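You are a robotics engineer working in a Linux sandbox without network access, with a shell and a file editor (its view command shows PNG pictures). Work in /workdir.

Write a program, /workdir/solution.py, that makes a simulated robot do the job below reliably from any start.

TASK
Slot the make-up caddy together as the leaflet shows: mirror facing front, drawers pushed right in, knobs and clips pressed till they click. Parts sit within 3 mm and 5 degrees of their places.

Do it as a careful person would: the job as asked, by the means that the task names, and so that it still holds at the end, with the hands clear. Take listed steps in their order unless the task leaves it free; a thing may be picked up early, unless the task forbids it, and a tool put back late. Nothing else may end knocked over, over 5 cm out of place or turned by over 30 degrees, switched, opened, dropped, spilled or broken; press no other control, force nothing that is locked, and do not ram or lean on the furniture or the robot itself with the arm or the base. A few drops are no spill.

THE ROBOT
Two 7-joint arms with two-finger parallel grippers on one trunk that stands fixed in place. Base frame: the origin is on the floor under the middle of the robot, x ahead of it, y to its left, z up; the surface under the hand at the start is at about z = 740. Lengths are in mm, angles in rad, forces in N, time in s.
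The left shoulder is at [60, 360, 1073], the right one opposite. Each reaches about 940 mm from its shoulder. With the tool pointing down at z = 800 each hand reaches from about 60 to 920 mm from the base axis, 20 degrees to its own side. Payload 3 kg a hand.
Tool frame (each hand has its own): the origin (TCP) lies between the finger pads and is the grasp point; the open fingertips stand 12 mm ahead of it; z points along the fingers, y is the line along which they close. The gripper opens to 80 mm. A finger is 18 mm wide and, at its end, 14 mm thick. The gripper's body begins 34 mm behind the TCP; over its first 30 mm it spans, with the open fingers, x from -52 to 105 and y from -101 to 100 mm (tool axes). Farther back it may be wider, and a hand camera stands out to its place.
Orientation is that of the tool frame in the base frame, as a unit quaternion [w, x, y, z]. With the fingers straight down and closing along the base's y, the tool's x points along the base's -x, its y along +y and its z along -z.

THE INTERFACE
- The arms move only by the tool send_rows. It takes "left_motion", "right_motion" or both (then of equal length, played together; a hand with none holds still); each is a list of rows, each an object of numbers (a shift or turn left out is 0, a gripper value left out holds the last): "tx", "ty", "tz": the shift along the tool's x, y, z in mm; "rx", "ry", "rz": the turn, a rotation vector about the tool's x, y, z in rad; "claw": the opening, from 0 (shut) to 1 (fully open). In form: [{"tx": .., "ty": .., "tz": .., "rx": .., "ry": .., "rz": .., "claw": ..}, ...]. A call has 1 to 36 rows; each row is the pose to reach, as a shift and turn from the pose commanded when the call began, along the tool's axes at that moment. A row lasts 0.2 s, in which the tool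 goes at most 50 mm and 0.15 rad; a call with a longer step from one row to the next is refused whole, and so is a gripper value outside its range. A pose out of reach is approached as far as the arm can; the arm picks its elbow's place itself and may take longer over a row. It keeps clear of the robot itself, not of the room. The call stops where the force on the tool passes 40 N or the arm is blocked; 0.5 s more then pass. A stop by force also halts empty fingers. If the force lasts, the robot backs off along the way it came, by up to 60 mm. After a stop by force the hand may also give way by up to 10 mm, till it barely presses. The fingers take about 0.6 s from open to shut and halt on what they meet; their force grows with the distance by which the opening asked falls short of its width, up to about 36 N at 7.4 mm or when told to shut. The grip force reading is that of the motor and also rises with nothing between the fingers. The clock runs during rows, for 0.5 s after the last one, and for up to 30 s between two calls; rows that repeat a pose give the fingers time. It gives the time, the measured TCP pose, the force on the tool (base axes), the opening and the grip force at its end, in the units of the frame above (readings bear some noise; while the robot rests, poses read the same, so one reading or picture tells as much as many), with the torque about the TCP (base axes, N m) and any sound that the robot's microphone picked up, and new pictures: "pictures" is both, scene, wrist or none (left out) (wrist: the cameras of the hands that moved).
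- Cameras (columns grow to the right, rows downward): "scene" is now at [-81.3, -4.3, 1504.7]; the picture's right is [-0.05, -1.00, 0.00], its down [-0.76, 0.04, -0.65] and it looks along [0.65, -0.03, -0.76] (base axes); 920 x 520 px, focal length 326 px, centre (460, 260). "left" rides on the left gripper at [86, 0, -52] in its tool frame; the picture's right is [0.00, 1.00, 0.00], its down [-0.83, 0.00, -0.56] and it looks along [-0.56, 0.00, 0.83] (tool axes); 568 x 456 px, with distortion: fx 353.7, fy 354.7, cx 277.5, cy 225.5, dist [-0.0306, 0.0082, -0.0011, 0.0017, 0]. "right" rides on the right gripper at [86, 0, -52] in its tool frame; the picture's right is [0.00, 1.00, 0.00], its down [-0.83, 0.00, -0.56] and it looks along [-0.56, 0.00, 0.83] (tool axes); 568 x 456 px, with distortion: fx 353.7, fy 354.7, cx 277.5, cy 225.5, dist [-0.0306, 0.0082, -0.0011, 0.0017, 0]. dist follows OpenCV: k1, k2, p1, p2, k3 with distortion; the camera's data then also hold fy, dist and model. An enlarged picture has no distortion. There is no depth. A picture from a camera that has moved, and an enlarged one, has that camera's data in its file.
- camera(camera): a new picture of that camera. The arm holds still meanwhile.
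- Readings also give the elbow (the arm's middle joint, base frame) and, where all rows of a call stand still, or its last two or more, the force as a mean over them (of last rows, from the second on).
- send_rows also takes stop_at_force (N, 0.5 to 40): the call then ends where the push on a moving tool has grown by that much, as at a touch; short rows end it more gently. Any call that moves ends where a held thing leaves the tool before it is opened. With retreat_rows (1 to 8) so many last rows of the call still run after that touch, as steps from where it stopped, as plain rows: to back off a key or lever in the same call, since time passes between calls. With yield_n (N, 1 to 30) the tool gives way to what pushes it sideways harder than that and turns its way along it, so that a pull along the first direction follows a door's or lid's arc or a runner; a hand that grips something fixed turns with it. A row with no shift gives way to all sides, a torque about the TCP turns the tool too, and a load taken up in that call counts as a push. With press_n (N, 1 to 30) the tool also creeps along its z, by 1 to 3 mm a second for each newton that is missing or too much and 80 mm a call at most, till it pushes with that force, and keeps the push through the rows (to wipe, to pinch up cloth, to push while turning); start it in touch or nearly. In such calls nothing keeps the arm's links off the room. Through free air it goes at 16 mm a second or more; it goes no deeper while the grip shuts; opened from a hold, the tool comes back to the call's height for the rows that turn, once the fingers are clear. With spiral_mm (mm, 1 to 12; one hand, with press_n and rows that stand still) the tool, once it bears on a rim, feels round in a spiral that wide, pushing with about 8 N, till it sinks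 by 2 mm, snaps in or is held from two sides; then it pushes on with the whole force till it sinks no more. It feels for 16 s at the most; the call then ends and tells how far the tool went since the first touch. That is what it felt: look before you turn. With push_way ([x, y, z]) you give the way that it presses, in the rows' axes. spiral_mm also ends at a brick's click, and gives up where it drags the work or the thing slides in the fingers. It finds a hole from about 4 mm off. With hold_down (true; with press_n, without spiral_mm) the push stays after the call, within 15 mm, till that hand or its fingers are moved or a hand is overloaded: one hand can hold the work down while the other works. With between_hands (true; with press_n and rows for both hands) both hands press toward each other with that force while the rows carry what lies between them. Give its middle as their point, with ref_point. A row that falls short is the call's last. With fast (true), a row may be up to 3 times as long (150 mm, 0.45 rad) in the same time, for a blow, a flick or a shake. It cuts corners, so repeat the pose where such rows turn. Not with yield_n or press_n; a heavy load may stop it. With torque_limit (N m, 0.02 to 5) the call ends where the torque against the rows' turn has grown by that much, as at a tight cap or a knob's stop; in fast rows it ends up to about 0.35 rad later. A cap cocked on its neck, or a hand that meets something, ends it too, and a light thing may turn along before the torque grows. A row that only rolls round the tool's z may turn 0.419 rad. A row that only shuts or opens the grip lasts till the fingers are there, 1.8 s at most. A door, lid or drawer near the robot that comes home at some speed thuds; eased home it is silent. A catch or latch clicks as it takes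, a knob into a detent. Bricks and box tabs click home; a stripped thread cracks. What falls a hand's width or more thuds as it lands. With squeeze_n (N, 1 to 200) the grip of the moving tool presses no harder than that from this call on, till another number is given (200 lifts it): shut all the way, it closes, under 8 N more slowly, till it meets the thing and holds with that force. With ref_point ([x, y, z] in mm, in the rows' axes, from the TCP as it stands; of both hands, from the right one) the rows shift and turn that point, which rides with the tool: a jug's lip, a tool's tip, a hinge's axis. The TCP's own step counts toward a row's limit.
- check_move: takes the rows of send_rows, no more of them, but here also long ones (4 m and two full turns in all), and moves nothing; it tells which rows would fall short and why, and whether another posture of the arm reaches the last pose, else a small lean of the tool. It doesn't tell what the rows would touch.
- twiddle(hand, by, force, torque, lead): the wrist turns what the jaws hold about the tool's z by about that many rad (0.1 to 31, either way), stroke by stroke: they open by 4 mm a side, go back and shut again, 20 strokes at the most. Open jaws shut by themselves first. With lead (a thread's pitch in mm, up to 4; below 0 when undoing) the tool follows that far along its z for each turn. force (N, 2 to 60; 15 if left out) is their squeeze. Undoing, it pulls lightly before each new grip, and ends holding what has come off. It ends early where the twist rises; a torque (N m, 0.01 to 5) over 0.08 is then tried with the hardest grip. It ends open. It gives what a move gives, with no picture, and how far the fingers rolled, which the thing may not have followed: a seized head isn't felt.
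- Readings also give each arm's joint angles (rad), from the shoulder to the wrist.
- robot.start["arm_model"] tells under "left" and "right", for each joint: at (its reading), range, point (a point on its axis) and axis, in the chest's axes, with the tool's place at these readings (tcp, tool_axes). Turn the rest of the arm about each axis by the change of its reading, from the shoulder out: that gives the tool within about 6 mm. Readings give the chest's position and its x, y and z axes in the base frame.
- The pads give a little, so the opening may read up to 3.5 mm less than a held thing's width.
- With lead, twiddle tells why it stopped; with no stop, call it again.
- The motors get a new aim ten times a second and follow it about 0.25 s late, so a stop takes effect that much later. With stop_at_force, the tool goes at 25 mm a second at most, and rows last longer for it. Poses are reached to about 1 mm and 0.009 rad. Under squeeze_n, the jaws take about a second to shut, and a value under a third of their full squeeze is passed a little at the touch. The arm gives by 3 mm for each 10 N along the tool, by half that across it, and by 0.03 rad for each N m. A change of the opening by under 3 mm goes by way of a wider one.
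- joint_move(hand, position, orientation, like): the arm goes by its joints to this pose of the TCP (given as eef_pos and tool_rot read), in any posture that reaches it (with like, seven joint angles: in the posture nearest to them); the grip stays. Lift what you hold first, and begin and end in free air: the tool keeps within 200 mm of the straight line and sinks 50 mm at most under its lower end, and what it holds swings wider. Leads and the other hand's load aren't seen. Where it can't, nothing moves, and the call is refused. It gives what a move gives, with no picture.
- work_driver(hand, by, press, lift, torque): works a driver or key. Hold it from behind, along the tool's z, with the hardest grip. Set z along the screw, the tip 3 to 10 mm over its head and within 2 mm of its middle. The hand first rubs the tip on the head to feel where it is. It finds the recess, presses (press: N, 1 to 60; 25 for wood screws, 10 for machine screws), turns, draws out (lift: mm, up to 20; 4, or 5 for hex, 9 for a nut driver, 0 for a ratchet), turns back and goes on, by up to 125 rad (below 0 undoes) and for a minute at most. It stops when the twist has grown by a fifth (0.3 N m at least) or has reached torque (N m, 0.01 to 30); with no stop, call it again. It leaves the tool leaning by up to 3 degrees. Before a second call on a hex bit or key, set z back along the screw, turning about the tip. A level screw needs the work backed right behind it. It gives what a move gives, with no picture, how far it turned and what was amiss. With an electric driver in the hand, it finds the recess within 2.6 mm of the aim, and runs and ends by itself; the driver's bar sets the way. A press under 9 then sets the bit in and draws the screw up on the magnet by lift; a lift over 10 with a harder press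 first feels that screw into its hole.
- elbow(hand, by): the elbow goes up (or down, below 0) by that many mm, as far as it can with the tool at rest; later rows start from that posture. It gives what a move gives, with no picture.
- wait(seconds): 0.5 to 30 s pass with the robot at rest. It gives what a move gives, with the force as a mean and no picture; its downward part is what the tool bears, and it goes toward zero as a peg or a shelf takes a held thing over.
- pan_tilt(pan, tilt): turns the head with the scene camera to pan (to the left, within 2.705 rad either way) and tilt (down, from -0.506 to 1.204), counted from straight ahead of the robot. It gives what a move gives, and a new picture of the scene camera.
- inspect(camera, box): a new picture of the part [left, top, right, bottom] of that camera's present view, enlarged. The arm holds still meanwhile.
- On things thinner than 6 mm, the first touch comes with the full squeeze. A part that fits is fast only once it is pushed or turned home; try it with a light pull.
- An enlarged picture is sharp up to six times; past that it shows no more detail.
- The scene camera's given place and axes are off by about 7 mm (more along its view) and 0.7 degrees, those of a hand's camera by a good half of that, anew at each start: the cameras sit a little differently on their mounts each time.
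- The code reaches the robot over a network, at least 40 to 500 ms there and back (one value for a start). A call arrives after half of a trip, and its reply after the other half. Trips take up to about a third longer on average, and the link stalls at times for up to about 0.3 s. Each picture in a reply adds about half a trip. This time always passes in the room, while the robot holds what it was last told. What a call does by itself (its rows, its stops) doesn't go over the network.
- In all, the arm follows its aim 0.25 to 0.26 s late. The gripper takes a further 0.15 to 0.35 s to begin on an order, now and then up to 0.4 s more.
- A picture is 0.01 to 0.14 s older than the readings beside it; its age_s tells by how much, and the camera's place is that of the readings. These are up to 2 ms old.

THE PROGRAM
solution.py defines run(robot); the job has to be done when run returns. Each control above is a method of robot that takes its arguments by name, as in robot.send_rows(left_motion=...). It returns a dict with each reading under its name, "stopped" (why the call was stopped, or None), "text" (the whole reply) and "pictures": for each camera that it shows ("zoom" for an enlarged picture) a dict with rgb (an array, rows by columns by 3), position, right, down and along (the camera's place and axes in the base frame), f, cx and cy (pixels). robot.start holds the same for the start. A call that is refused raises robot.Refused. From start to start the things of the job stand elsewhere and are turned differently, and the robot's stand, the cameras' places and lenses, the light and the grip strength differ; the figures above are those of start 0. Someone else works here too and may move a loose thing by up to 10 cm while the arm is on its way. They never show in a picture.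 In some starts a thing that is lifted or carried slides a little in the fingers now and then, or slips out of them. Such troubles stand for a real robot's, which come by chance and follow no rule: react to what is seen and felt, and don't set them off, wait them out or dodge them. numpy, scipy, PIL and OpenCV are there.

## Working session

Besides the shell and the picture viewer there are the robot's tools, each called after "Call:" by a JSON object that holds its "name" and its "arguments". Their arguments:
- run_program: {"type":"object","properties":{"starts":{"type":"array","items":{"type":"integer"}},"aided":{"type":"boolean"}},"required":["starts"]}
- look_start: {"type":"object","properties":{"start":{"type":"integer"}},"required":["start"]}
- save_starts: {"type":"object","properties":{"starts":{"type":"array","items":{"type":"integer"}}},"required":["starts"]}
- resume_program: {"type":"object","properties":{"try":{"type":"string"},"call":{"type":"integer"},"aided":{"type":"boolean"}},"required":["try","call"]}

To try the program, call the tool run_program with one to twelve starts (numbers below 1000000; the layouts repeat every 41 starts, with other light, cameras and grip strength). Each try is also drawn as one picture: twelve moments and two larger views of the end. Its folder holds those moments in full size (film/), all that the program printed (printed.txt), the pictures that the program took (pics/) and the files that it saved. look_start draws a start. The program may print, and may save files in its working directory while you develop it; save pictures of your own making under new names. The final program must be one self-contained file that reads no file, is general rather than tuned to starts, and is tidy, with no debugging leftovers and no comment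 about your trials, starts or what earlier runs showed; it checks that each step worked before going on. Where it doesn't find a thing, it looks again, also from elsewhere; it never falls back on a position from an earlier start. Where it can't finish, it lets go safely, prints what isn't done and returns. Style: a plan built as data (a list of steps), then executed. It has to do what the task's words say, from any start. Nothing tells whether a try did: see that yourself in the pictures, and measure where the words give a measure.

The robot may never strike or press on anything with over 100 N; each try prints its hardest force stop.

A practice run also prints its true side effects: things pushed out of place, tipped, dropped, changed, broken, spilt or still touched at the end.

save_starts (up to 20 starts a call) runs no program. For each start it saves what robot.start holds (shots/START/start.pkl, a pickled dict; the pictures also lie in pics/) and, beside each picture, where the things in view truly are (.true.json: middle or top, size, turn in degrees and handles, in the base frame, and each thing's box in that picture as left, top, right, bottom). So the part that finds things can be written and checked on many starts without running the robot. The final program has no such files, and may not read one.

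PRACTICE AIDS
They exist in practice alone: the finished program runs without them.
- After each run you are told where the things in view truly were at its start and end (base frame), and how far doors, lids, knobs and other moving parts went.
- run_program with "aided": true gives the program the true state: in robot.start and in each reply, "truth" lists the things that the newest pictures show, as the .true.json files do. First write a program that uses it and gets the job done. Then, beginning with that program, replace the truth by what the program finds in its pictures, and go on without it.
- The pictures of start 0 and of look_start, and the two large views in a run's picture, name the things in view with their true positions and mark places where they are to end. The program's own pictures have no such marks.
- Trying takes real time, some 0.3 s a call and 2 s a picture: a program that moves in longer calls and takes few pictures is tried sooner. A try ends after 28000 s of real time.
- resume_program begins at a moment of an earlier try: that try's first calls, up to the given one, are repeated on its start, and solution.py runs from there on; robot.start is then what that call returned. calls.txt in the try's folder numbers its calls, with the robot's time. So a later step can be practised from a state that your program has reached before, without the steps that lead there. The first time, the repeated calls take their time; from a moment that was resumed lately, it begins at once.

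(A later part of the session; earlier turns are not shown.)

Call:
{"name": "run_program", "arguments": {"starts": [42,44,46,48,49,51,53,55], "aided": true}}

```text
start 42: the program ran to its end; ended at 1840 s after 1051 calls; force stops 0; side effects: none; picture: runs/034_start42/film.png
truly, at the start (base frame, mm): caddy base middle [540.0, -63.0, 746.0], turned -40.0 degrees; sloping side wall middle [628.0, 238.0, 792.0], turned -90.0 degrees; left post wall middle [628.0, 152.0, 830.0], turned -90.0 degrees; sloping side wall middle [628.0, 196.0, 792.0], turned -90.0 degrees; right post wall middle [628.0, 115.0, 830.0], turned -90.0 degrees; pocket front middle [751.0, 240.0, 772.0], turned 90.0 degrees; pocket divider middle [796.0, 240.0, 782.0], turned 90.0 degrees; pocket front middle [751.0, 144.0, 772.0], turned -90.0 degrees; pocket divider middle [796.0, 144.0, 782.0], turned -90.0 degrees; arched mirror middle [840.0, 192.0, 783.0], turned -90.0 degrees; long back board middle [843.0, -75.0, 788.0], turned -90.0 degrees; drawer shelf middle [776.0, -290.0, 758.0], turned -90.0 degrees; window board middle [776.0, -413.0, 758.0], turned -89.0 degrees; small drawer middle [539.0, -279.0, 759.0], turned -57.0 degrees; small drawer middle [557.0, -438.0, 759.0], turned -63.0 degrees; brush cup middle [611.0, 321.0, 790.0], turned 132.0 degrees
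truly, at the end (base frame, mm): caddy base middle [487.0, -48.0, 746.0], turned -1.0 degrees; sloping side wall middle [374.0, -45.0, 790.0], turned -1.0 degrees; left post wall middle [441.0, -47.0, 828.0], turned -1.0 degrees; sloping side wall middle [601.0, -50.0, 790.0], turned -1.0 degrees; right post wall middle [533.0, -49.0, 828.0], turned -1.0 degrees; pocket front middle [399.0, -92.0, 770.0], turned 179.0 degrees; pocket divider middle [400.0, -46.0, 780.0], turned 179.0 degrees; pocket front middle [574.0, -96.0, 770.0], turned -1.0 degrees; pocket divider middle [575.0, -50.0, 780.0], turned -1.0 degrees; arched mirror middle [488.0, -28.0, 901.0], turned -1.0 degrees; long back board middle [488.0, -1.0, 794.0], turned -1.0 degrees; window board middle [487.0, -55.0, 843.0], turned -1.0 degrees; small drawer middle [487.0, -54.0, 771.0], turned -1.0 degrees; small drawer middle [488.0, -53.0, 820.0], turned -1.0 degrees; brush cup middle [408.0, -22.0, 802.0], turned -2.0 degrees; drawer knob middle [487.0, -109.0, 820.0], turned 179.0 degrees
drops planned {'right pocket front': 1, 'lower drawer': 4}
right post wall: 0.3 mm and 0.3 degrees from its place
left post wall: 1.0 mm and 0.3 degrees from its place
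right side wall: 1.0 mm and 0.3 degrees from its place
left side wall: 0.6 mm and 0.2 degrees from its place
back board: 0.5 mm and 0.3 degrees from its place
DEV DROP right pocket front from [752. 147. 860.]
right pocket front: dev drop.
right pocket front: 0.3 mm and 0.5 degrees from its place
left pocket front: 0.5 mm and 0.8 degrees from its place
right divider: 0.3 mm and 0.3 degrees from its place
left divider: 0.3 mm and 0.2 degrees from its place
shelf: 1.5 mm and 0.1 degrees from its place
window board: 0.8 mm and 0.3 degrees from its place
DEV DROP lower drawer from [ 481. -193.  798.]
lower drawer: dev drop.
lower drawer: 0.8 mm and 0.2 degrees from its place
upper drawer: 0.7 mm and 0.2 degrees from its place
lower knob: 0.4 mm and 0.3 degrees from its place
upper knob: 0.6 mm and 0.7 degrees from its place
mirror: 0.9 mm and 0.2 degrees from its place
right clip: 0.7 mm and 0.8 degrees from its place
left clip: there is no room to grip the left clip.
left clip: 0.6 mm and 0.9 degrees from its place
cup: 1.5 mm and 1.8 degrees from its place
The caddy is assembled.

start 44: the program ran to its end; ended at 5789 s after 2474 calls; force stops 2, the hardest at 40 N; side effects: none; picture: runs/034_start44/film.png
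truly, at the start (base frame, mm): caddy base middle [437.0, -99.0, 746.0], turned -3.0 degrees; sloping side wall middle [578.0, 138.0, 792.0], turned -90.0 degrees; left post wall middle [578.0, 52.0, 830.0], turned -90.0 degrees; sloping side wall middle [578.0, 96.0, 792.0], turned -90.0 degrees; right post wall middle [578.0, 15.0, 830.0], turned -90.0 degrees; pocket front middle [701.0, 140.0, 772.0], turned 90.0 degrees; pocket divider middle [746.0, 140.0, 782.0], turned 90.0 degrees; pocket front middle [701.0, 44.0, 772.0], turned -90.0 degrees; pocket divider middle [746.0, 44.0, 782.0], turned -90.0 degrees; arched mirror middle [790.0, 92.0, 783.0], turned -90.0 degrees; long back board middle [793.0, -175.0, 788.0], turned -90.0 degrees; drawer shelf middle [726.0, -390.0, 758.0], turned -90.0 degrees; window board middle [724.0, -527.0, 758.0], turned -90.0 degrees; small drawer middle [524.0, -303.0, 759.0], turned -103.0 degrees; small drawer middle [508.0, -445.0, 759.0], turned -125.0 degrees; brush cup middle [546.0, 277.0, 790.0], turned -138.0 degrees
truly, at the end (base frame, mm): caddy base middle [483.0, -107.0, 746.0], turned 1.0 degrees; sloping side wall middle [370.0, -109.0, 790.0], turned 1.0 degrees; left post wall middle [437.0, -107.0, 828.0], turned 1.0 degrees; sloping side wall middle [597.0, -105.0, 790.0], turned 1.0 degrees; right post wall middle [529.0, -106.0, 828.0], turned 1.0 degrees; pocket front middle [397.0, -155.0, 770.0], turned -179.0 degrees; pocket divider middle [396.0, -108.0, 780.0], turned -179.0 degrees; pocket front middle [572.0, -152.0, 770.0], turned 1.0 degrees; pocket divider middle [571.0, -106.0, 780.0], turned 1.0 degrees; arched mirror middle [484.0, -87.0, 901.0], turned 1.0 degrees; long back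 board middle [482.0, -60.0, 794.0], turned 1.0 degrees; drawer shelf middle [484.0, -110.0, 798.0], turned 1.0 degrees; window board middle [483.0, -114.0, 843.0], turned 1.0 degrees; small drawer middle [484.0, -112.0, 771.0], turned 1.0 degrees; small drawer middle [483.0, -114.0, 820.0], turned 1.0 degrees; brush cup middle [402.0, -84.0, 802.0], turned 1.0 degrees
drops planned {'left pocket front': 1, 'lower knob': 2}
right post wall: 0.2 mm and 0.2 degrees from its place
left post wall: 0.6 mm and 0.2 degrees from its place
right side wall: 0.6 mm and 0.3 degrees from its place
left side wall: the left side wall slipped out of the fingers.
left side wall: 0.4 mm and 0.2 degrees from its place
back board: 0.5 mm and 0.4 degrees from its place
right pocket front: 0.6 mm and 1.0 degrees from its place
DEV DROP left pocket front from [ 701.  139. 1001.]
left pocket front: dev drop.
left pocket front: 0.6 mm and 0.3 degrees from its place
right divider: 0.4 mm and 0.1 degrees from its place
left divider: 0.2 mm and 0.3 degrees from its place
shelf: 0.9 mm and 0.2 degrees from its place
window board: 0.7 mm and 0.2 degrees from its place
lower drawer: 1.3 mm and 0.3 degrees from its place
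upper drawer: 1.1 mm and 1.4 degrees from its place
DEV DROP lower knob from [ 709. -160.  883.]
lower knob: dev drop.
lower knob: the lower knob is not seen in the hand.
lower knob: the lower knob is not seen in the hand.
lower knob: the lower knob is not seen in the hand.
lower knob: the lower knob is not seen in the hand.
lower knob: the lower knob is not seen in the hand.
lower knob: the lower knob is not seen in the hand.
lower knob: the lower knob is not seen in the hand.
lower knob: the lower knob is not seen in the hand.
lower knob: the lower knob slipped out of the fingers.
lower knob: the lower knob slipped out of the fingers.
lower knob: the lower knob is not seen in the hand.
lower knob: the lower knob is not seen in the hand.
lower knob: the lower knob is not seen in the hand.
GAVE UP lower knob
right hand: there is no place to lay the lower knob down.
upper knob: 0.8 mm and 0.6 degrees from its place
mirror: 1.5 mm and 0.4 degrees from its place
right clip: 0.8 mm and 0.9 degrees from its place
left clip: 1.3 mm and 1.3 degrees from its place
cup: 2.0 mm and 0.9 degrees from its place
look it over: there is no room to grip the lower knob.
look it over: the lower knob is not held as it has to be.
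look it over: the lower knob is not seen in the hand.
look it over: there is no free way for the right hand.
lower drawer: 0.8 mm and 0.4 degrees from its place
look it over: the lower knob slipped out of the fingers.
look it over: the lower knob slipped out of the fingers.
look it over: there is no room to grip the lower knob.
lower knob: 1.0 mm and 0.8 degrees from its place
The caddy is assembled.

start 46: the program ran to its end; ended at 2013 s after 1025 calls; force stops 0; side effects: none; picture: runs/034_start46/film.png
truly, at the start (base frame, mm): caddy base middle [504.0, -124.0, 746.0], turned -47.0 degrees; sloping side wall middle [578.0, 188.0, 792.0], turned -90.0 degrees; left post wall middle [578.0, 102.0, 830.0], turned -90.0 degrees; sloping side wall middle [578.0, 146.0, 792.0], turned -90.0 degrees; right post wall middle [578.0, 65.0, 830.0], turned -90.0 degrees; pocket front middle [701.0, 190.0, 772.0], turned 90.0 degrees; pocket divider middle [746.0, 190.0, 782.0], turned 90.0 degrees; pocket front middle [701.0, 94.0, 772.0], turned -90.0 degrees; pocket divider middle [746.0, 94.0, 782.0], turned -90.0 degrees; arched mirror middle [790.0, 142.0, 783.0], turned -90.0 degrees; long back board middle [793.0, -125.0, 788.0], turned -90.0 degrees; drawer shelf middle [726.0, -340.0, 758.0], turned -90.0 degrees; window board middle [724.0, -477.0, 758.0], turned -90.0 degrees; small drawer middle [450.0, -343.0, 759.0], turned -73.0 degrees; small drawer middle [591.0, -360.0, 759.0], turned -100.0 degrees; brush cup middle [774.0, 262.0, 790.0], turned 0.0 degrees
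truly, at the end (base frame, mm): caddy base middle [489.0, -52.0, 746.0], turned 0.0 degrees; sloping side wall middle [375.0, -51.0, 790.0], turned 0.0 degrees; left post wall middle [442.0, -51.0, 828.0], turned 0.0 degrees; sloping side wall middle [602.0, -52.0, 790.0], turned 0.0 degrees; right post wall middle [534.0, -52.0, 828.0], turned 0.0 degrees; pocket front middle [401.0, -97.0, 770.0], turned 180.0 degrees; pocket divider middle [401.0, -51.0, 780.0], turned 180.0 degrees; pocket front middle [576.0, -98.0, 770.0], turned 0.0 degrees; pocket divider middle [576.0, -52.0, 780.0], turned 0.0 degrees; arched mirror middle [489.0, -32.0, 901.0], turned 0.0 degrees; long back board middle [489.0, -4.0, 794.0], turned 180.0 degrees; window board middle [489.0, -59.0, 843.0], turned 0.0 degrees; small drawer middle [489.0, -57.0, 820.0], turned 0.0 degrees; small drawer middle [489.0, -58.0, 771.0], turned 0.0 degrees; brush cup middle [407.0, -27.0, 802.0], turned 180.0 degrees; drawer knob middle [489.0, -113.0, 820.0], turned 180.0 degrees
drops planned {'upper knob': 2, 'lower knob': 5}
right post wall: 0.9 mm and 0.3 degrees from its place
left post wall: 1.0 mm and 0.1 degrees from its place
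right side wall: 0.5 mm and 0.2 degrees from its place
left side wall: 0.7 mm and 0.1 degrees from its place
back board: 0.7 mm and 0.4 degrees from its place
right pocket front: 0.6 mm and 1.0 degrees from its place
left pocket front: 0.7 mm and 0.4 degrees from its place
right divider: 0.3 mm and 0.3 degrees from its place
left divider: 0.3 mm and 0.6 degrees from its place
shelf: 0.7 mm and 0.4 degrees from its place
window board: 0.7 mm and 0.2 degrees from its place
lower drawer: 1.1 mm and 0.1 degrees from its place
upper drawer: 0.8 mm and 1.4 degrees from its place
DEV DROP lower knob from [ 486. -159.  771.]
lower knob: dev drop.
lower knob: 1.2 mm and 0.2 degrees from its place
DEV DROP upper knob from [ 462. -345.  891.]
upper knob: dev drop.
upper knob: 0.6 mm and 0.8 degrees from its place
mirror: 1.4 mm and 1.0 degrees from its place
right clip: 0.5 mm and 0.8 degrees from its place
left clip: 0.5 mm and 0.4 degrees from its place
cup: 1.3 mm and 0.4 degrees from its place
The caddy is assembled.

start 48: the program ran to its end; ended at 2087 s after 1159 calls; force stops 0; side effects: none; picture: runs/034_start48/film.png
truly, at the start (base frame, mm): caddy base middle [487.0, -50.0, 746.0], turned -173.0 degrees; sloping side wall middle [628.0, 238.0, 792.0], turned -90.0 degrees; left post wall middle [628.0, 151.0, 830.0], turned -90.0 degrees; sloping side wall middle [628.0, 196.0, 792.0], turned -90.0 degrees; right post wall middle [628.0, 115.0, 830.0], turned -90.0 degrees; pocket front middle [751.0, 240.0, 772.0], turned 90.0 degrees; pocket divider middle [796.0, 240.0, 782.0], turned 90.0 degrees; pocket front middle [751.0, 144.0, 772.0], turned -90.0 degrees; pocket divider middle [796.0, 144.0, 782.0], turned -90.0 degrees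; arched mirror middle [840.0, 192.0, 783.0], turned -90.0 degrees; long back board middle [843.0, -75.0, 788.0], turned -90.0 degrees; drawer shelf middle [776.0, -290.0, 758.0], turned -90.0 degrees; window board middle [771.0, -427.0, 758.0], turned -91.0 degrees; small drawer middle [536.0, -216.0, 759.0], turned -78.0 degrees; small drawer middle [633.0, -384.0, 759.0], turned -119.0 degrees; brush cup middle [562.0, 318.0, 790.0], turned 37.0 degrees
truly, at the end (base frame, mm): caddy base middle [489.0, -51.0, 746.0], turned -1.0 degrees; sloping side wall middle [376.0, -50.0, 790.0], turned 0.0 degrees; left post wall middle [443.0, -51.0, 828.0], turned 0.0 degrees; sloping side wall middle [603.0, -52.0, 790.0], turned 0.0 degrees; right post wall middle [535.0, -52.0, 828.0], turned 0.0 degrees; pocket front middle [401.0, -97.0, 770.0], turned 179.0 degrees; pocket divider middle [402.0, -51.0, 780.0], turned 179.0 degrees; pocket front middle [577.0, -98.0, 770.0], turned 0.0 degrees; pocket divider middle [577.0, -52.0, 780.0], turned 0.0 degrees; arched mirror middle [490.0, -32.0, 901.0], turned 0.0 degrees; long back board middle [490.0, -4.0, 794.0], turned -1.0 degrees; drawer shelf middle [489.0, -55.0, 798.0], turned -1.0 degrees; window board middle [489.0, -59.0, 843.0], turned 0.0 degrees; small drawer middle [489.0, -57.0, 820.0], turned -1.0 degrees; small drawer middle [490.0, -57.0, 771.0], turned 0.0 degrees; brush cup middle [409.0, -27.0, 802.0], turned 179.0 degrees
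drops planned {'mirror': 3, 'right divider': 5}
right post wall: 0.6 mm and 0.2 degrees from its place
left post wall: 1.1 mm and 0.4 degrees from its place
right side wall: 0.3 mm and 0.6 degrees from its place
left side wall: 0.6 mm and 0.2 degrees from its place
back board: 0.8 mm and 0.3 degrees from its place
right pocket front: 0.6 mm and 0.5 degrees from its place
left pocket front: 0.8 mm and 0.5 degrees from its place
DEV DROP right divider from [578. -65. 975.]
right divider: dev drop.
right divider: 0.4 mm and 0.2 degrees from its place
left divider: 0.6 mm and 0.3 degrees from its place
shelf: 1.2 mm and 0.3 degrees from its place
window board: 0.6 mm and 0.1 degrees from its place
lower drawer: 0.6 mm and 0.4 degrees from its place
upper drawer: 1.3 mm and 0.5 degrees from its place
lower knob: 1.5 mm and 0.2 degrees from its place
upper knob: 0.8 mm and 0.6 degrees from its place
DEV DROP mirror from [ 665.   14. 1015.]
mirror: dev drop.
mirror: 1.2 mm and 0.4 degrees from its place
right clip: 0.7 mm and 1.1 degrees from its place
left clip: 0.7 mm and 1.5 degrees from its place
cup: 1.9 mm and 1.4 degrees from its place
The caddy is assembled.

start 49: the program ran to its end; ended at 3699 s after 1592 calls; force stops 0; side effects: none; picture: runs/034_start49/film.png
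truly, at the start (base frame, mm): caddy base middle [487.0, -68.0, 746.0], turned -123.0 degrees; sloping side wall middle [578.0, 238.0, 792.0], turned -90.0 degrees; left post wall middle [578.0, 152.0, 830.0], turned -90.0 degrees; sloping side wall middle [578.0, 196.0, 792.0], turned -90.0 degrees; right post wall middle [578.0, 115.0, 830.0], turned -90.0 degrees; pocket front middle [701.0, 240.0, 772.0], turned 90.0 degrees; pocket divider middle [746.0, 240.0, 782.0], turned 90.0 degrees; pocket front middle [701.0, 144.0, 772.0], turned -90.0 degrees; pocket divider middle [746.0, 144.0, 782.0], turned -90.0 degrees; arched mirror middle [790.0, 192.0, 783.0], turned -90.0 degrees; long back board middle [793.0, -75.0, 788.0], turned -90.0 degrees; drawer shelf middle [730.0, -302.0, 754.0], turned -94.0 degrees; window board middle [728.0, -430.0, 758.0], turned -87.0 degrees; small drawer middle [530.0, -279.0, 759.0], turned -93.0 degrees; small drawer middle [502.0, -420.0, 759.0], turned -60.0 degrees; brush cup middle [547.0, 300.0, 790.0], turned -162.0 degrees
truly, at the end (base frame, mm): caddy base middle [487.0, -47.0, 746.0], turned -1.0 degrees; sloping side wall middle [374.0, -45.0, 790.0], turned -1.0 degrees; left post wall middle [441.0, -46.0, 828.0], turned -1.0 degrees; sloping side wall middle [601.0, -48.0, 790.0], turned -1.0 degrees; right post wall middle [533.0, -47.0, 828.0], turned -1.0 degrees; pocket front middle [399.0, -92.0, 770.0], turned 179.0 degrees; pocket divider middle [400.0, -46.0, 780.0], turned 179.0 degrees; pocket front middle [574.0, -94.0, 770.0], turned -1.0 degrees; pocket divider middle [575.0, -48.0, 780.0], turned -1.0 degrees; arched mirror middle [488.0, -27.0, 901.0], turned -1.0 degrees; long back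 board middle [488.0, 0.0, 794.0], turned 179.0 degrees; window board middle [487.0, -54.0, 843.0], turned 0.0 degrees; small drawer middle [487.0, -53.0, 771.0], turned -1.0 degrees; small drawer middle [487.0, -52.0, 820.0], turned -1.0 degrees; brush cup middle [406.0, -22.0, 802.0], turned -1.0 degrees; drawer knob middle [486.0, -108.0, 771.0], turned 179.0 degrees
drops planned {'lower knob': 3, 'shelf': 1}
right post wall: 0.8 mm and 0.1 degrees from its place
left post wall: 0.2 mm and 0.2 degrees from its place
right side wall: the right side wall slipped out of the fingers.
right side wall: 0.6 mm and 0.2 degrees from its place
left side wall: 1.1 mm and 0.3 degrees from its place
back board: 0.6 mm and 0.4 degrees from its place
right pocket front: 0.4 mm and 0.7 degrees from its place
left pocket front: 0.6 mm and 0.1 degrees from its place
right divider: 0.8 mm and 0.3 degrees from its place
left divider: 0.5 mm and 0.1 degrees from its place
DEV DROP shelf from [ 730. -301.  844.]
shelf: dev drop.
shelf: 0.4 mm and 0.1 degrees from its place
window board: the window board slipped out of the fingers.
window board: 1.1 mm and 0.2 degrees from its place
lower drawer: 0.9 mm and 0.4 degrees from its place
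upper drawer: 0.7 mm and 1.0 degrees from its place
DEV DROP lower knob from [ 567. -144.  886.]
lower knob: dev drop.
lower knob: 0.4 mm and 0.2 degrees from its place
upper knob: the upper knob is not held as it has to be.
upper knob: the upper knob slipped out of the fingers.
upper knob: 0.4 mm and 0.8 degrees from its place
mirror: 1.7 mm and 0.3 degrees from its place
right clip: 0.7 mm and 1.1 degrees from its place
left clip: 0.7 mm and 1.3 degrees from its place
cup: 0.7 mm and 1.5 degrees from its place
The caddy is assembled.

start 51: the program ran to its end; ended at 974 s after 438 calls; force stops 0; side effects: none; picture: runs/034_start51/film.png
truly, at the start (base frame, mm): caddy base middle [489.0, -35.0, 746.0], turned 38.0 degrees; sloping side wall middle [578.0, 238.0, 792.0], turned -90.0 degrees; left post wall middle [578.0, 151.0, 830.0], turned -90.0 degrees; sloping side wall middle [578.0, 196.0, 792.0], turned -90.0 degrees; right post wall middle [578.0, 115.0, 830.0], turned -90.0 degrees; pocket front middle [701.0, 240.0, 772.0], turned 90.0 degrees; pocket divider middle [746.0, 240.0, 782.0], turned 90.0 degrees; pocket front middle [701.0, 144.0, 772.0], turned -90.0 degrees; pocket divider middle [746.0, 144.0, 782.0], turned -90.0 degrees; arched mirror middle [790.0, 192.0, 783.0], turned -90.0 degrees; long back board middle [793.0, -75.0, 788.0], turned -90.0 degrees; drawer shelf middle [731.0, -298.0, 758.0], turned -92.0 degrees; window board middle [724.0, -427.0, 758.0], turned -90.0 degrees; small drawer middle [493.0, -245.0, 759.0], turned -90.0 degrees; small drawer middle [460.0, -440.0, 759.0], turned -76.0 degrees; brush cup middle [381.0, 282.0, 790.0], turned -40.0 degrees
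truly, at the end (base frame, mm): caddy base middle [485.0, -66.0, 746.0], turned 1.0 degrees; sloping side wall middle [578.0, 238.0, 792.0], turned -90.0 degrees; left post wall middle [439.0, -66.0, 828.0], turned 0.0 degrees; sloping side wall middle [658.0, 4.0, 742.0], turned 4.0 degrees; right post wall middle [531.0, -65.0, 828.0], turned 0.0 degrees; pocket front middle [701.0, 240.0, 772.0], turned 90.0 degrees; pocket divider middle [746.0, 240.0, 782.0], turned 90.0 degrees; pocket front middle [701.0, 144.0, 772.0], turned -90.0 degrees; pocket divider middle [746.0, 144.0, 782.0], turned -90.0 degrees; arched mirror middle [790.0, 192.0, 783.0], turned -90.0 degrees; long back board middle [793.0, -75.0, 788.0], turned -90.0 degrees; drawer shelf middle [731.0, -298.0, 758.0], turned -92.0 degrees; window board middle [724.0, -427.0, 758.0], turned -90.0 degrees; small drawer middle [493.0, -245.0, 759.0], turned -90.0 degrees; small drawer middle [460.0, -440.0, 759.0], turned -76.0 degrees; brush cup middle [381.0, 282.0, 790.0], turned -40.0 degrees
drops planned {'right side wall': 3, 'right clip': 3}
right post wall: 0.2 mm and 0.1 degrees from its place
left post wall: 0.4 mm and 0.2 degrees from its place
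DEV DROP right side wall from [596. -41. 991.]
right side wall: dev drop.
right side wall: the right side wall lies where the fingers do not get at it.
right side wall: the right side wall lies where the fingers do not get at it.
right side wall: the right side wall lies where the fingers do not get at it.
GAVE UP right side wall
Not done: right side wall; left side wall; back board; right pocket front; left pocket front; right divider; left divider; clear round the caddy again; shelf; window board; lower drawer; upper drawer; lower knob; upper knob; mirror; right clip; left clip; cup; look it over.

start 53: the program ran to its end; ended at 2046 s after 1126 calls; force stops 0; side effects: none; picture: runs/034_start53/film.png
truly, at the start (base frame, mm): caddy base middle [477.0, -44.0, 746.0], turned -38.0 degrees; sloping side wall middle [578.0, 238.0, 792.0], turned -90.0 degrees; left post wall middle [578.0, 152.0, 830.0], turned -90.0 degrees; sloping side wall middle [578.0, 196.0, 792.0], turned -90.0 degrees; right post wall middle [578.0, 115.0, 830.0], turned -90.0 degrees; pocket front middle [701.0, 240.0, 772.0], turned 90.0 degrees; pocket divider middle [746.0, 240.0, 782.0], turned 90.0 degrees; pocket front middle [701.0, 144.0, 772.0], turned -90.0 degrees; pocket divider middle [746.0, 144.0, 782.0], turned -90.0 degrees; arched mirror middle [790.0, 192.0, 783.0], turned -90.0 degrees; long back board middle [793.0, -75.0, 788.0], turned -90.0 degrees; drawer shelf middle [726.0, -290.0, 758.0], turned -90.0 degrees; window board middle [724.0, -427.0, 758.0], turned -90.0 degrees; small drawer middle [596.0, -262.0, 759.0], turned -56.0 degrees; small drawer middle [529.0, -463.0, 759.0], turned -70.0 degrees; brush cup middle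 [681.0, 346.0, 790.0], turned 104.0 degrees
truly, at the end (base frame, mm): caddy base middle [487.0, -53.0, 746.0], turned -1.0 degrees; sloping side wall middle [373.0, -51.0, 790.0], turned -1.0 degrees; left post wall middle [441.0, -52.0, 828.0], turned -1.0 degrees; sloping side wall middle [600.0, -54.0, 790.0], turned -1.0 degrees; right post wall middle [533.0, -54.0, 828.0], turned -1.0 degrees; pocket front middle [398.0, -98.0, 770.0], turned 179.0 degrees; pocket divider middle [399.0, -52.0, 780.0], turned 179.0 degrees; pocket front middle [574.0, -100.0, 770.0], turned 0.0 degrees; pocket divider middle [574.0, -54.0, 780.0], turned 0.0 degrees; arched mirror middle [486.0, -33.0, 901.0], turned -1.0 degrees; long back board middle [487.0, -6.0, 794.0], turned -1.0 degrees; drawer shelf middle [486.0, -56.0, 798.0], turned -1.0 degrees; window board middle [487.0, -60.0, 843.0], turned 0.0 degrees; small drawer middle [487.0, -59.0, 771.0], turned -1.0 degrees; small drawer middle [487.0, -59.0, 820.0], turned -1.0 degrees; brush cup middle [405.0, -28.0, 802.0], turned 179.0 degrees
drops planned {'lower drawer': 5, 'right clip': 1}
right post wall: 0.8 mm and 0.2 degrees from its place
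left post wall: 0.8 mm and 0.2 degrees from its place
right side wall: the right side wall slipped out of the fingers.
right side wall: 1.3 mm and 0.3 degrees from its place
left side wall: 0.4 mm and 0.2 degrees from its place
back board: 0.7 mm and 0.4 degrees from its place
right pocket front: 0.4 mm and 0.5 degrees from its place
left pocket front: 0.6 mm and 0.5 degrees from its place
right divider: 0.1 mm and 0.4 degrees from its place
left divider: 0.7 mm and 0.1 degrees from its place
shelf: 0.7 mm and 0.1 degrees from its place
window board: 0.7 mm and 0.1 degrees from its place
DEV DROP lower drawer from [ 483. -194.  800.]
lower drawer: dev drop.
lower drawer: 0.7 mm and 0.3 degrees from its place
upper drawer: 1.0 mm and 0.4 degrees from its place
lower knob: 0.8 mm and 0.5 degrees from its place
upper knob: 1.0 mm and 0.7 degrees from its place
mirror: 1.1 mm and 0.2 degrees from its place
DEV DROP right clip from [ 421. -359.  805.]
right clip: dev drop.
right clip: 0.9 mm and 1.0 degrees from its place
left clip: 0.9 mm and 1.6 degrees from its place
cup: 1.0 mm and 1.2 degrees from its place
The caddy is assembled.

start 55: the program ran to its end; ended at 7811 s after 3067 calls; force stops 3, the hardest at 48 N; side effects: none; picture: runs/034_start55/film.png
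truly, at the start (base frame, mm): caddy base middle [496.0, -61.0, 746.0], turned -126.0 degrees; sloping side wall middle [578.0, 238.0, 792.0], turned -90.0 degrees; left post wall middle [578.0, 152.0, 830.0], turned -90.0 degrees; sloping side wall middle [578.0, 196.0, 792.0], turned -90.0 degrees; right post wall middle [578.0, 115.0, 830.0], turned -90.0 degrees; pocket front middle [701.0, 240.0, 772.0], turned 90.0 degrees; pocket divider middle [746.0, 240.0, 782.0], turned 90.0 degrees; pocket front middle [701.0, 144.0, 772.0], turned -90.0 degrees; pocket divider middle [746.0, 144.0, 782.0], turned -90.0 degrees; arched mirror middle [790.0, 192.0, 783.0], turned -90.0 degrees; long back board middle [793.0, -75.0, 788.0], turned -90.0 degrees; drawer shelf middle [734.0, -303.0, 754.0], turned -90.0 degrees; window board middle [724.0, -427.0, 758.0], turned -90.0 degrees; small drawer middle [475.0, -290.0, 759.0], turned -85.0 degrees; small drawer middle [477.0, -434.0, 759.0], turned -106.0 degrees; brush cup middle [341.0, 243.0, 790.0], turned 98.0 degrees
truly, at the end (base frame, mm): caddy base middle [486.0, 11.0, 746.0], turned 0.0 degrees; sloping side wall middle [373.0, 12.0, 790.0], turned 0.0 degrees; left post wall middle [441.0, 12.0, 828.0], turned 0.0 degrees; sloping side wall middle [600.0, 11.0, 790.0], turned 0.0 degrees; right post wall middle [533.0, 12.0, 828.0], turned 0.0 degrees; pocket front middle [399.0, -34.0, 770.0], turned 179.0 degrees; pocket divider middle [399.0, 12.0, 780.0], turned 179.0 degrees; pocket front middle [574.0, -35.0, 770.0], turned 0.0 degrees; pocket divider middle [574.0, 11.0, 780.0], turned 0.0 degrees; arched mirror middle [487.0, 31.0, 901.0], turned 0.0 degrees; long back board middle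 [487.0, 59.0, 794.0], turned 0.0 degrees; drawer shelf middle [486.0, 2.0, 798.0], turned 0.0 degrees; window board middle [487.0, 4.0, 843.0], turned 0.0 degrees; small drawer middle [487.0, 6.0, 820.0], turned 0.0 degrees; small drawer middle [486.0, 4.0, 771.0], turned 0.0 degrees; brush cup middle [406.0, 35.0, 802.0], turned 1.0 degrees
drops planned {'lower drawer': 3, 'lower knob': 3}
right post wall: 0.5 mm and 0.1 degrees from its place
left post wall: 0.2 mm and 0.1 degrees from its place
right side wall: 0.5 mm and 0.3 degrees from its place
left side wall: 0.7 mm and 0.1 degrees from its place
back board: 1.1 mm and 0.4 degrees from its place
right pocket front: 0.4 mm and 0.8 degrees from its place
left pocket front: 0.4 mm and 0.3 degrees from its place
right divider: 0.1 mm and 0.2 degrees from its place
left divider: 0.2 mm and 0.2 degrees from its place
shelf: 0.4 mm and 0.1 degrees from its place
window board: 0.6 mm and 0.1 degrees from its place
DEV DROP lower drawer from [ 491. -280.  911.]
lower drawer: dev drop.
lower drawer: the caddy is not where it was.
lower drawer: the lower drawer does not sit right.
lower drawer: 0.7 mm and 0.1 degrees from its place
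upper drawer: 1.0 mm and 0.7 degrees from its place
DEV DROP lower knob from [493. -98. 896.]
lower knob: dev drop.
lower knob: 0.9 mm and 0.2 degrees from its place
upper knob: there is no room to grip the upper knob.
upper knob: the upper knob is not held as it has to be.
upper knob: the upper knob is not held as it has to be.
upper knob: the upper knob is not held as it has to be.
upper knob: the upper knob is not held as it has to be.
upper knob: the upper knob is not held as it has to be.
upper knob: the upper knob is not held as it has to be.
upper knob: the upper knob lies where the fingers do not get at it.
upper knob: the upper knob lies where the fingers do not get at it.
GAVE UP upper knob
mirror: 0.8 mm and 0.3 degrees from its place
right clip: 0.6 mm and 1.2 degrees from its place
left clip: the left clip slipped out of the fingers.
left clip: 1.1 mm and 2.4 degrees from its place
cup: 1.7 mm and 1.3 degrees from its place
upper knob: 1.0 mm and 0.5 degrees from its place
The caddy is assembled.
```

```bash
cd /workdir; cat dev/show.sh; cat dev/sheet.py; grep -n "DEV DROP\|== step\|TROUBLE" runs/034_start51/log.txt | tail -12; grep -v "^#" runs/034_start51/log.txt | sed -n '/DEV DROP/,$p' | cut -c1-170 | head -60
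```

```text
#!/bin/bash
# show.sh RUN FROM [TO]
sed -n "/== step $2 /,/== step ${3:-99} \|^end clock/p" /workdir/runs/$1*/log.txt | grep -v "send_ n1 .*w [2-8][0-9]\.\|joint n1.*w [0-9.]* *$" | sed "s/ T \[[^]]*\]//; s/{'stop_at_force': \([0-9.]*\)}/<\1>/; s/  */ /g; s/send_ //" | cut -c1-${W:-170}
import cv2, numpy as np, glob, sys
run=sys.argv[1]; ns=[int(a) for a in sys.argv[2:]]
ims=[]
for n in ns:
    f=glob.glob(f'runs/{run}/pics/{n:03d}_*.png')
    im=cv2.resize(cv2.imread(f[0])[::-1,::-1].copy(),(568,456)); cv2.putText(im,str(n),(5,25),0,.8,(0,255,255),2); ims.append(im)
while len(ims)%3: ims.append(ims[0]*0)
cv2.imwrite('pics/sheet.png',np.vstack([np.hstack(ims[k:k+3]) for k in range(0,len(ims),3)]))
269:== step 3 turn the base to the hands calls 239 clock 517 real 532
290:== step 4 left post wall calls 256 clock 555 real 572
328:== step 5 clear round the caddy calls 285 clock 607 real 650
368:== step 6 right side wall calls 316 clock 681 real 707
386:DEV DROP right side wall from [596. -41. 991.]
388:TROUBLE dev drop
410:== step 6 right side wall calls 351 clock 756 real 763
565:TROUBLE the right side wall lies where the fingers do not get at it
573:== step 6 right side wall calls 430 clock 953 real 936
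593:TROUBLE the right side wall lies where the fingers do not get at it
603:== step 6 right side wall calls 437 clock 969 real 947
623:TROUBLE the right side wall lies where the fingers do not get at it
DEV DROP right side wall from [596. -41. 991.]
TROUBLE dev drop
  > regroup
  f065 0.0s track base [-0.04  0.53 -0.23  0.02  0.1  -0.16] sup 0.89
  f066 0.7s seek right side wall views 1 r 200 q 0.61 [622.82  -5.48 744.53 -83.37 -43.81  43.07]
  f067 2.1s seek right side wall views 3 r 57 q 0.84 [614.01  -5.48 755.43 -90.28 -38.56  43.72]
  < regroup
== step 6 right side wall calls 351 clock 756 real 763
  grasp 0.1s -inf left right side wall None
  > make_room right side wall
  grasp 0.1s -inf left right side wall None
  grasp 0.1s -inf left right side wall None
  grasp 0.1s -inf left right side wall None
  grasp 0.1s -inf left right side wall None
  grasp 0.1s -inf left right side wall None
  grasp 0.1s -inf left right side wall None
  grasp 0.1s -inf left right side wall None
  grasp 0.1s -inf left right side wall None
  < make_room 1s None
  > pick_up right side wall
  grasp 0.0s -inf left right side wall None
  grasp 0.0s -inf right right side wall None
  grasp 0.0s -inf right right side wall None
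  < pick_up 0s False
  > free_up right side wall
  > drag right side wall
  grasp 0.6s -0.4 left right side wall [ -4.23 -15.38  36.11] z [0.1  0.99 0.08] x [ 0.98 -0.11  0.14] turn 0 lean 0
  grasp 2.7s -inf right right side wall None
  grasp 0.3s -0.4 left right side wall [ -4.23 -15.38  36.11] z [0.1  0.99 0.08] x [ 0.98 -0.11  0.14] turn 0 lean 0
  f068 0.7s seek right side wall views 1 r 120 q 0.95 [679.94  -4.16 742.96 -82.55 -41.44  41.78]
  f069 2.3s seek right side wall views 3 r 57 q 0.92 [679.25  -3.91 743.38 -82.85 -41.65  41.65]
  < drag 52s True
  < free_up 52s None
  > make_room right side wall
  grasp 0.1s -inf left right side wall None
  grasp 0.1s -inf left right side wall None
  grasp 0.1s -inf left right side wall None
  grasp 0.1s -inf left right side wall None
  grasp 0.1s -inf left right side wall None
  grasp 0.1s -inf left right side wall None
  grasp 0.1s -inf left right side wall None
  grasp 0.1s -inf left right side wall None
  < make_room 1s None
  > pick_up right side wall
  grasp 0.0s -inf left right side wall None
  grasp 0.0s -inf right right side wall None
  grasp 0.0s -inf right right side wall None
  < pick_up 0s False
  > free_up right side wall
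  > drag right side wall
  grasp 1.9s -0.9 left right side wall [  1.52 -14.72  37.73] z [-0.34  0.94 -0.04] x [-0.93 -0.34 -0.11] turn 0 lean 0
  grasp 4.2s -4.6 right right side wall [-11.32 -12.46  38.53] z [0.26 0.77 0.59] x [ 0.3  -0.64  0.7 ] turn 0 lean 0
  grasp 1.9s -0.9 left right side wall [  1.52 -14.72  37.73] z [-0.34  0.94 -0.04] x [-0.93 -0.34 -0.11] turn 0 lean 0
  f070 0.8s seek right side wall views 1 r 120 q 0.94 [688.75 -18.76 743.04 -82.48 -41.5   41.83]
  f071 2.4s seek right side wall views 3 r 57 q 0.90 [688.4  -18.8  743.39 -82.86 -41.67  41.69]
  < drag 46s True
  < free_up 46s None
  > make_room right side wall
  grasp 0.1s -inf left right side wall None
  grasp 0.1s -inf left right side wall None
```

```bash
cd /workdir; grep -v "^#" runs/034_start51/log.txt | sed -n '/DEV DROP/,$p' | grep -v "grasp 0.1s -inf" | cut -c1-170 | sed -n '35,75p'; cat dev/h_flat.py; ls dev
```

```text
  grasp 4.2s -4.6 right right side wall [-11.32 -12.46  38.53] z [0.26 0.77 0.59] x [ 0.3  -0.64  0.7 ] turn 0 lean 0
  grasp 1.9s -0.9 left right side wall [  1.52 -14.72  37.73] z [-0.34  0.94 -0.04] x [-0.93 -0.34 -0.11] turn 0 lean 0
  f070 0.8s seek right side wall views 1 r 120 q 0.94 [688.75 -18.76 743.04 -82.48 -41.5   41.83]
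  f071 2.4s seek right side wall views 3 r 57 q 0.90 [688.4  -18.8  743.39 -82.86 -41.67  41.69]
  < drag 46s True
  < free_up 46s None
  > make_room right side wall
  < make_room 1s None
  > pick_up right side wall
  grasp 0.0s -inf left right side wall None
  grasp 0.0s -inf right right side wall None
  grasp 0.0s -inf right right side wall None
  < pick_up 0s False
  > free_up right side wall
  > drag right side wall
  < drag 0s False
  > set_aside upper knob
  grasp 0.1s -0.5 right upper knob [ 0.    4.85 17.53] z [-0.   -0.81 -0.59] x [-0.   -0.59  0.81] turn 60 lean 0
  grasp 0.6s -2.8 right upper knob [ 0.   0.  18.5] z [ 0.26  0.43 -0.87] x [0.45 0.74 0.5 ] turn 0 lean 0
  f072 0.1s | upper knob [-0.37 -0.1  -0.06 -0.    0.   -0.  ] sup 0.82 n 40
  f073 3.6s seek upper knob views 3 r 27 q 0.83 [ 390.4  -360.15  746.17   -0.33   -0.46 -126.53]
  < set_aside 63s True
  < free_up 63s None
  > make_room right side wall
  < make_room 1s None
  > pick_up right side wall
  grasp 0.0s -inf left right side wall None
  grasp 0.0s -inf right right side wall None
  grasp 0.0s -inf right right side wall None
  < pick_up 0s False
  > free_up right side wall
  > drag right side wall
  < drag 0s False
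TROUBLE the right side wall lies where the fingers do not get at it
  > regroup
  f074 0.0s track base [ 0.52 -0.11 -0.04  0.02  0.03 -0.08] sup 0.88
  < regroup
== step 6 right side wall calls 430 clock 953 real 936
  > make_room right side wall
  < make_room 1s None
  > pick_up right side wall
def hook(bench):
    job = bench.jobs['back board']; part = bench['back board']
    spots = [(345, -330, 80), (330, 100, 70), (380, -270, 10)]
    def flat(bench, x, y, yaw):
        hand = fetch(bench, job)
        for turn, roll in itertools.product((0, 180), (15, -15)):
            goal = frame(x, y, TABLE_LEVEL + 40, rx=roll, rz=yaw + turn) @ inv(part.local)
            if hand.arm.solve(goal)[1][0] < 6: break
        bench.travel(hand, goal)
        say('DEV DROP', part.middle.round()); hand.load = None; part.lose(); hand.spread(FULL_OPENING); hand.call('wait', seconds=1)
        regroup(bench, 'back board'); say('lies', untwist(part.pose))
    for spot in spots:
        if not _persist(bench, 'back board', flat, *spot): return
    _persist(bench, 'back board', mount, job)
base.py
basepos.py
build.py
cal1.py
cal2.py
clipitems.pkl
clipset.pkl
col.py
crop.py
dry.py
ex1.py
ex2.py
ex3.py
ex4.py
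ex5.py
ex6.py
ex7.py
h_clip.py
h_err.py
h_flat.py
h_ik.py
h_wall.py
lev.py
lib.py
meas.py
mont.py
replay.py
sheet.py
show.sh
stats.py
sub.py
t1.py
t10.py
t11.py
t12.py
t13.py
t14.py
t15.py
t16.py
t17.py
t18.py
t19.py
t19b.py
t2.py
t20.py
t21.py
t22.py
t3.py
t30.py
t31.py
t32.py
t33.py
t4.py
t5.py
t6.py
t7.py
t8.py
t9.py
wrap.py
```

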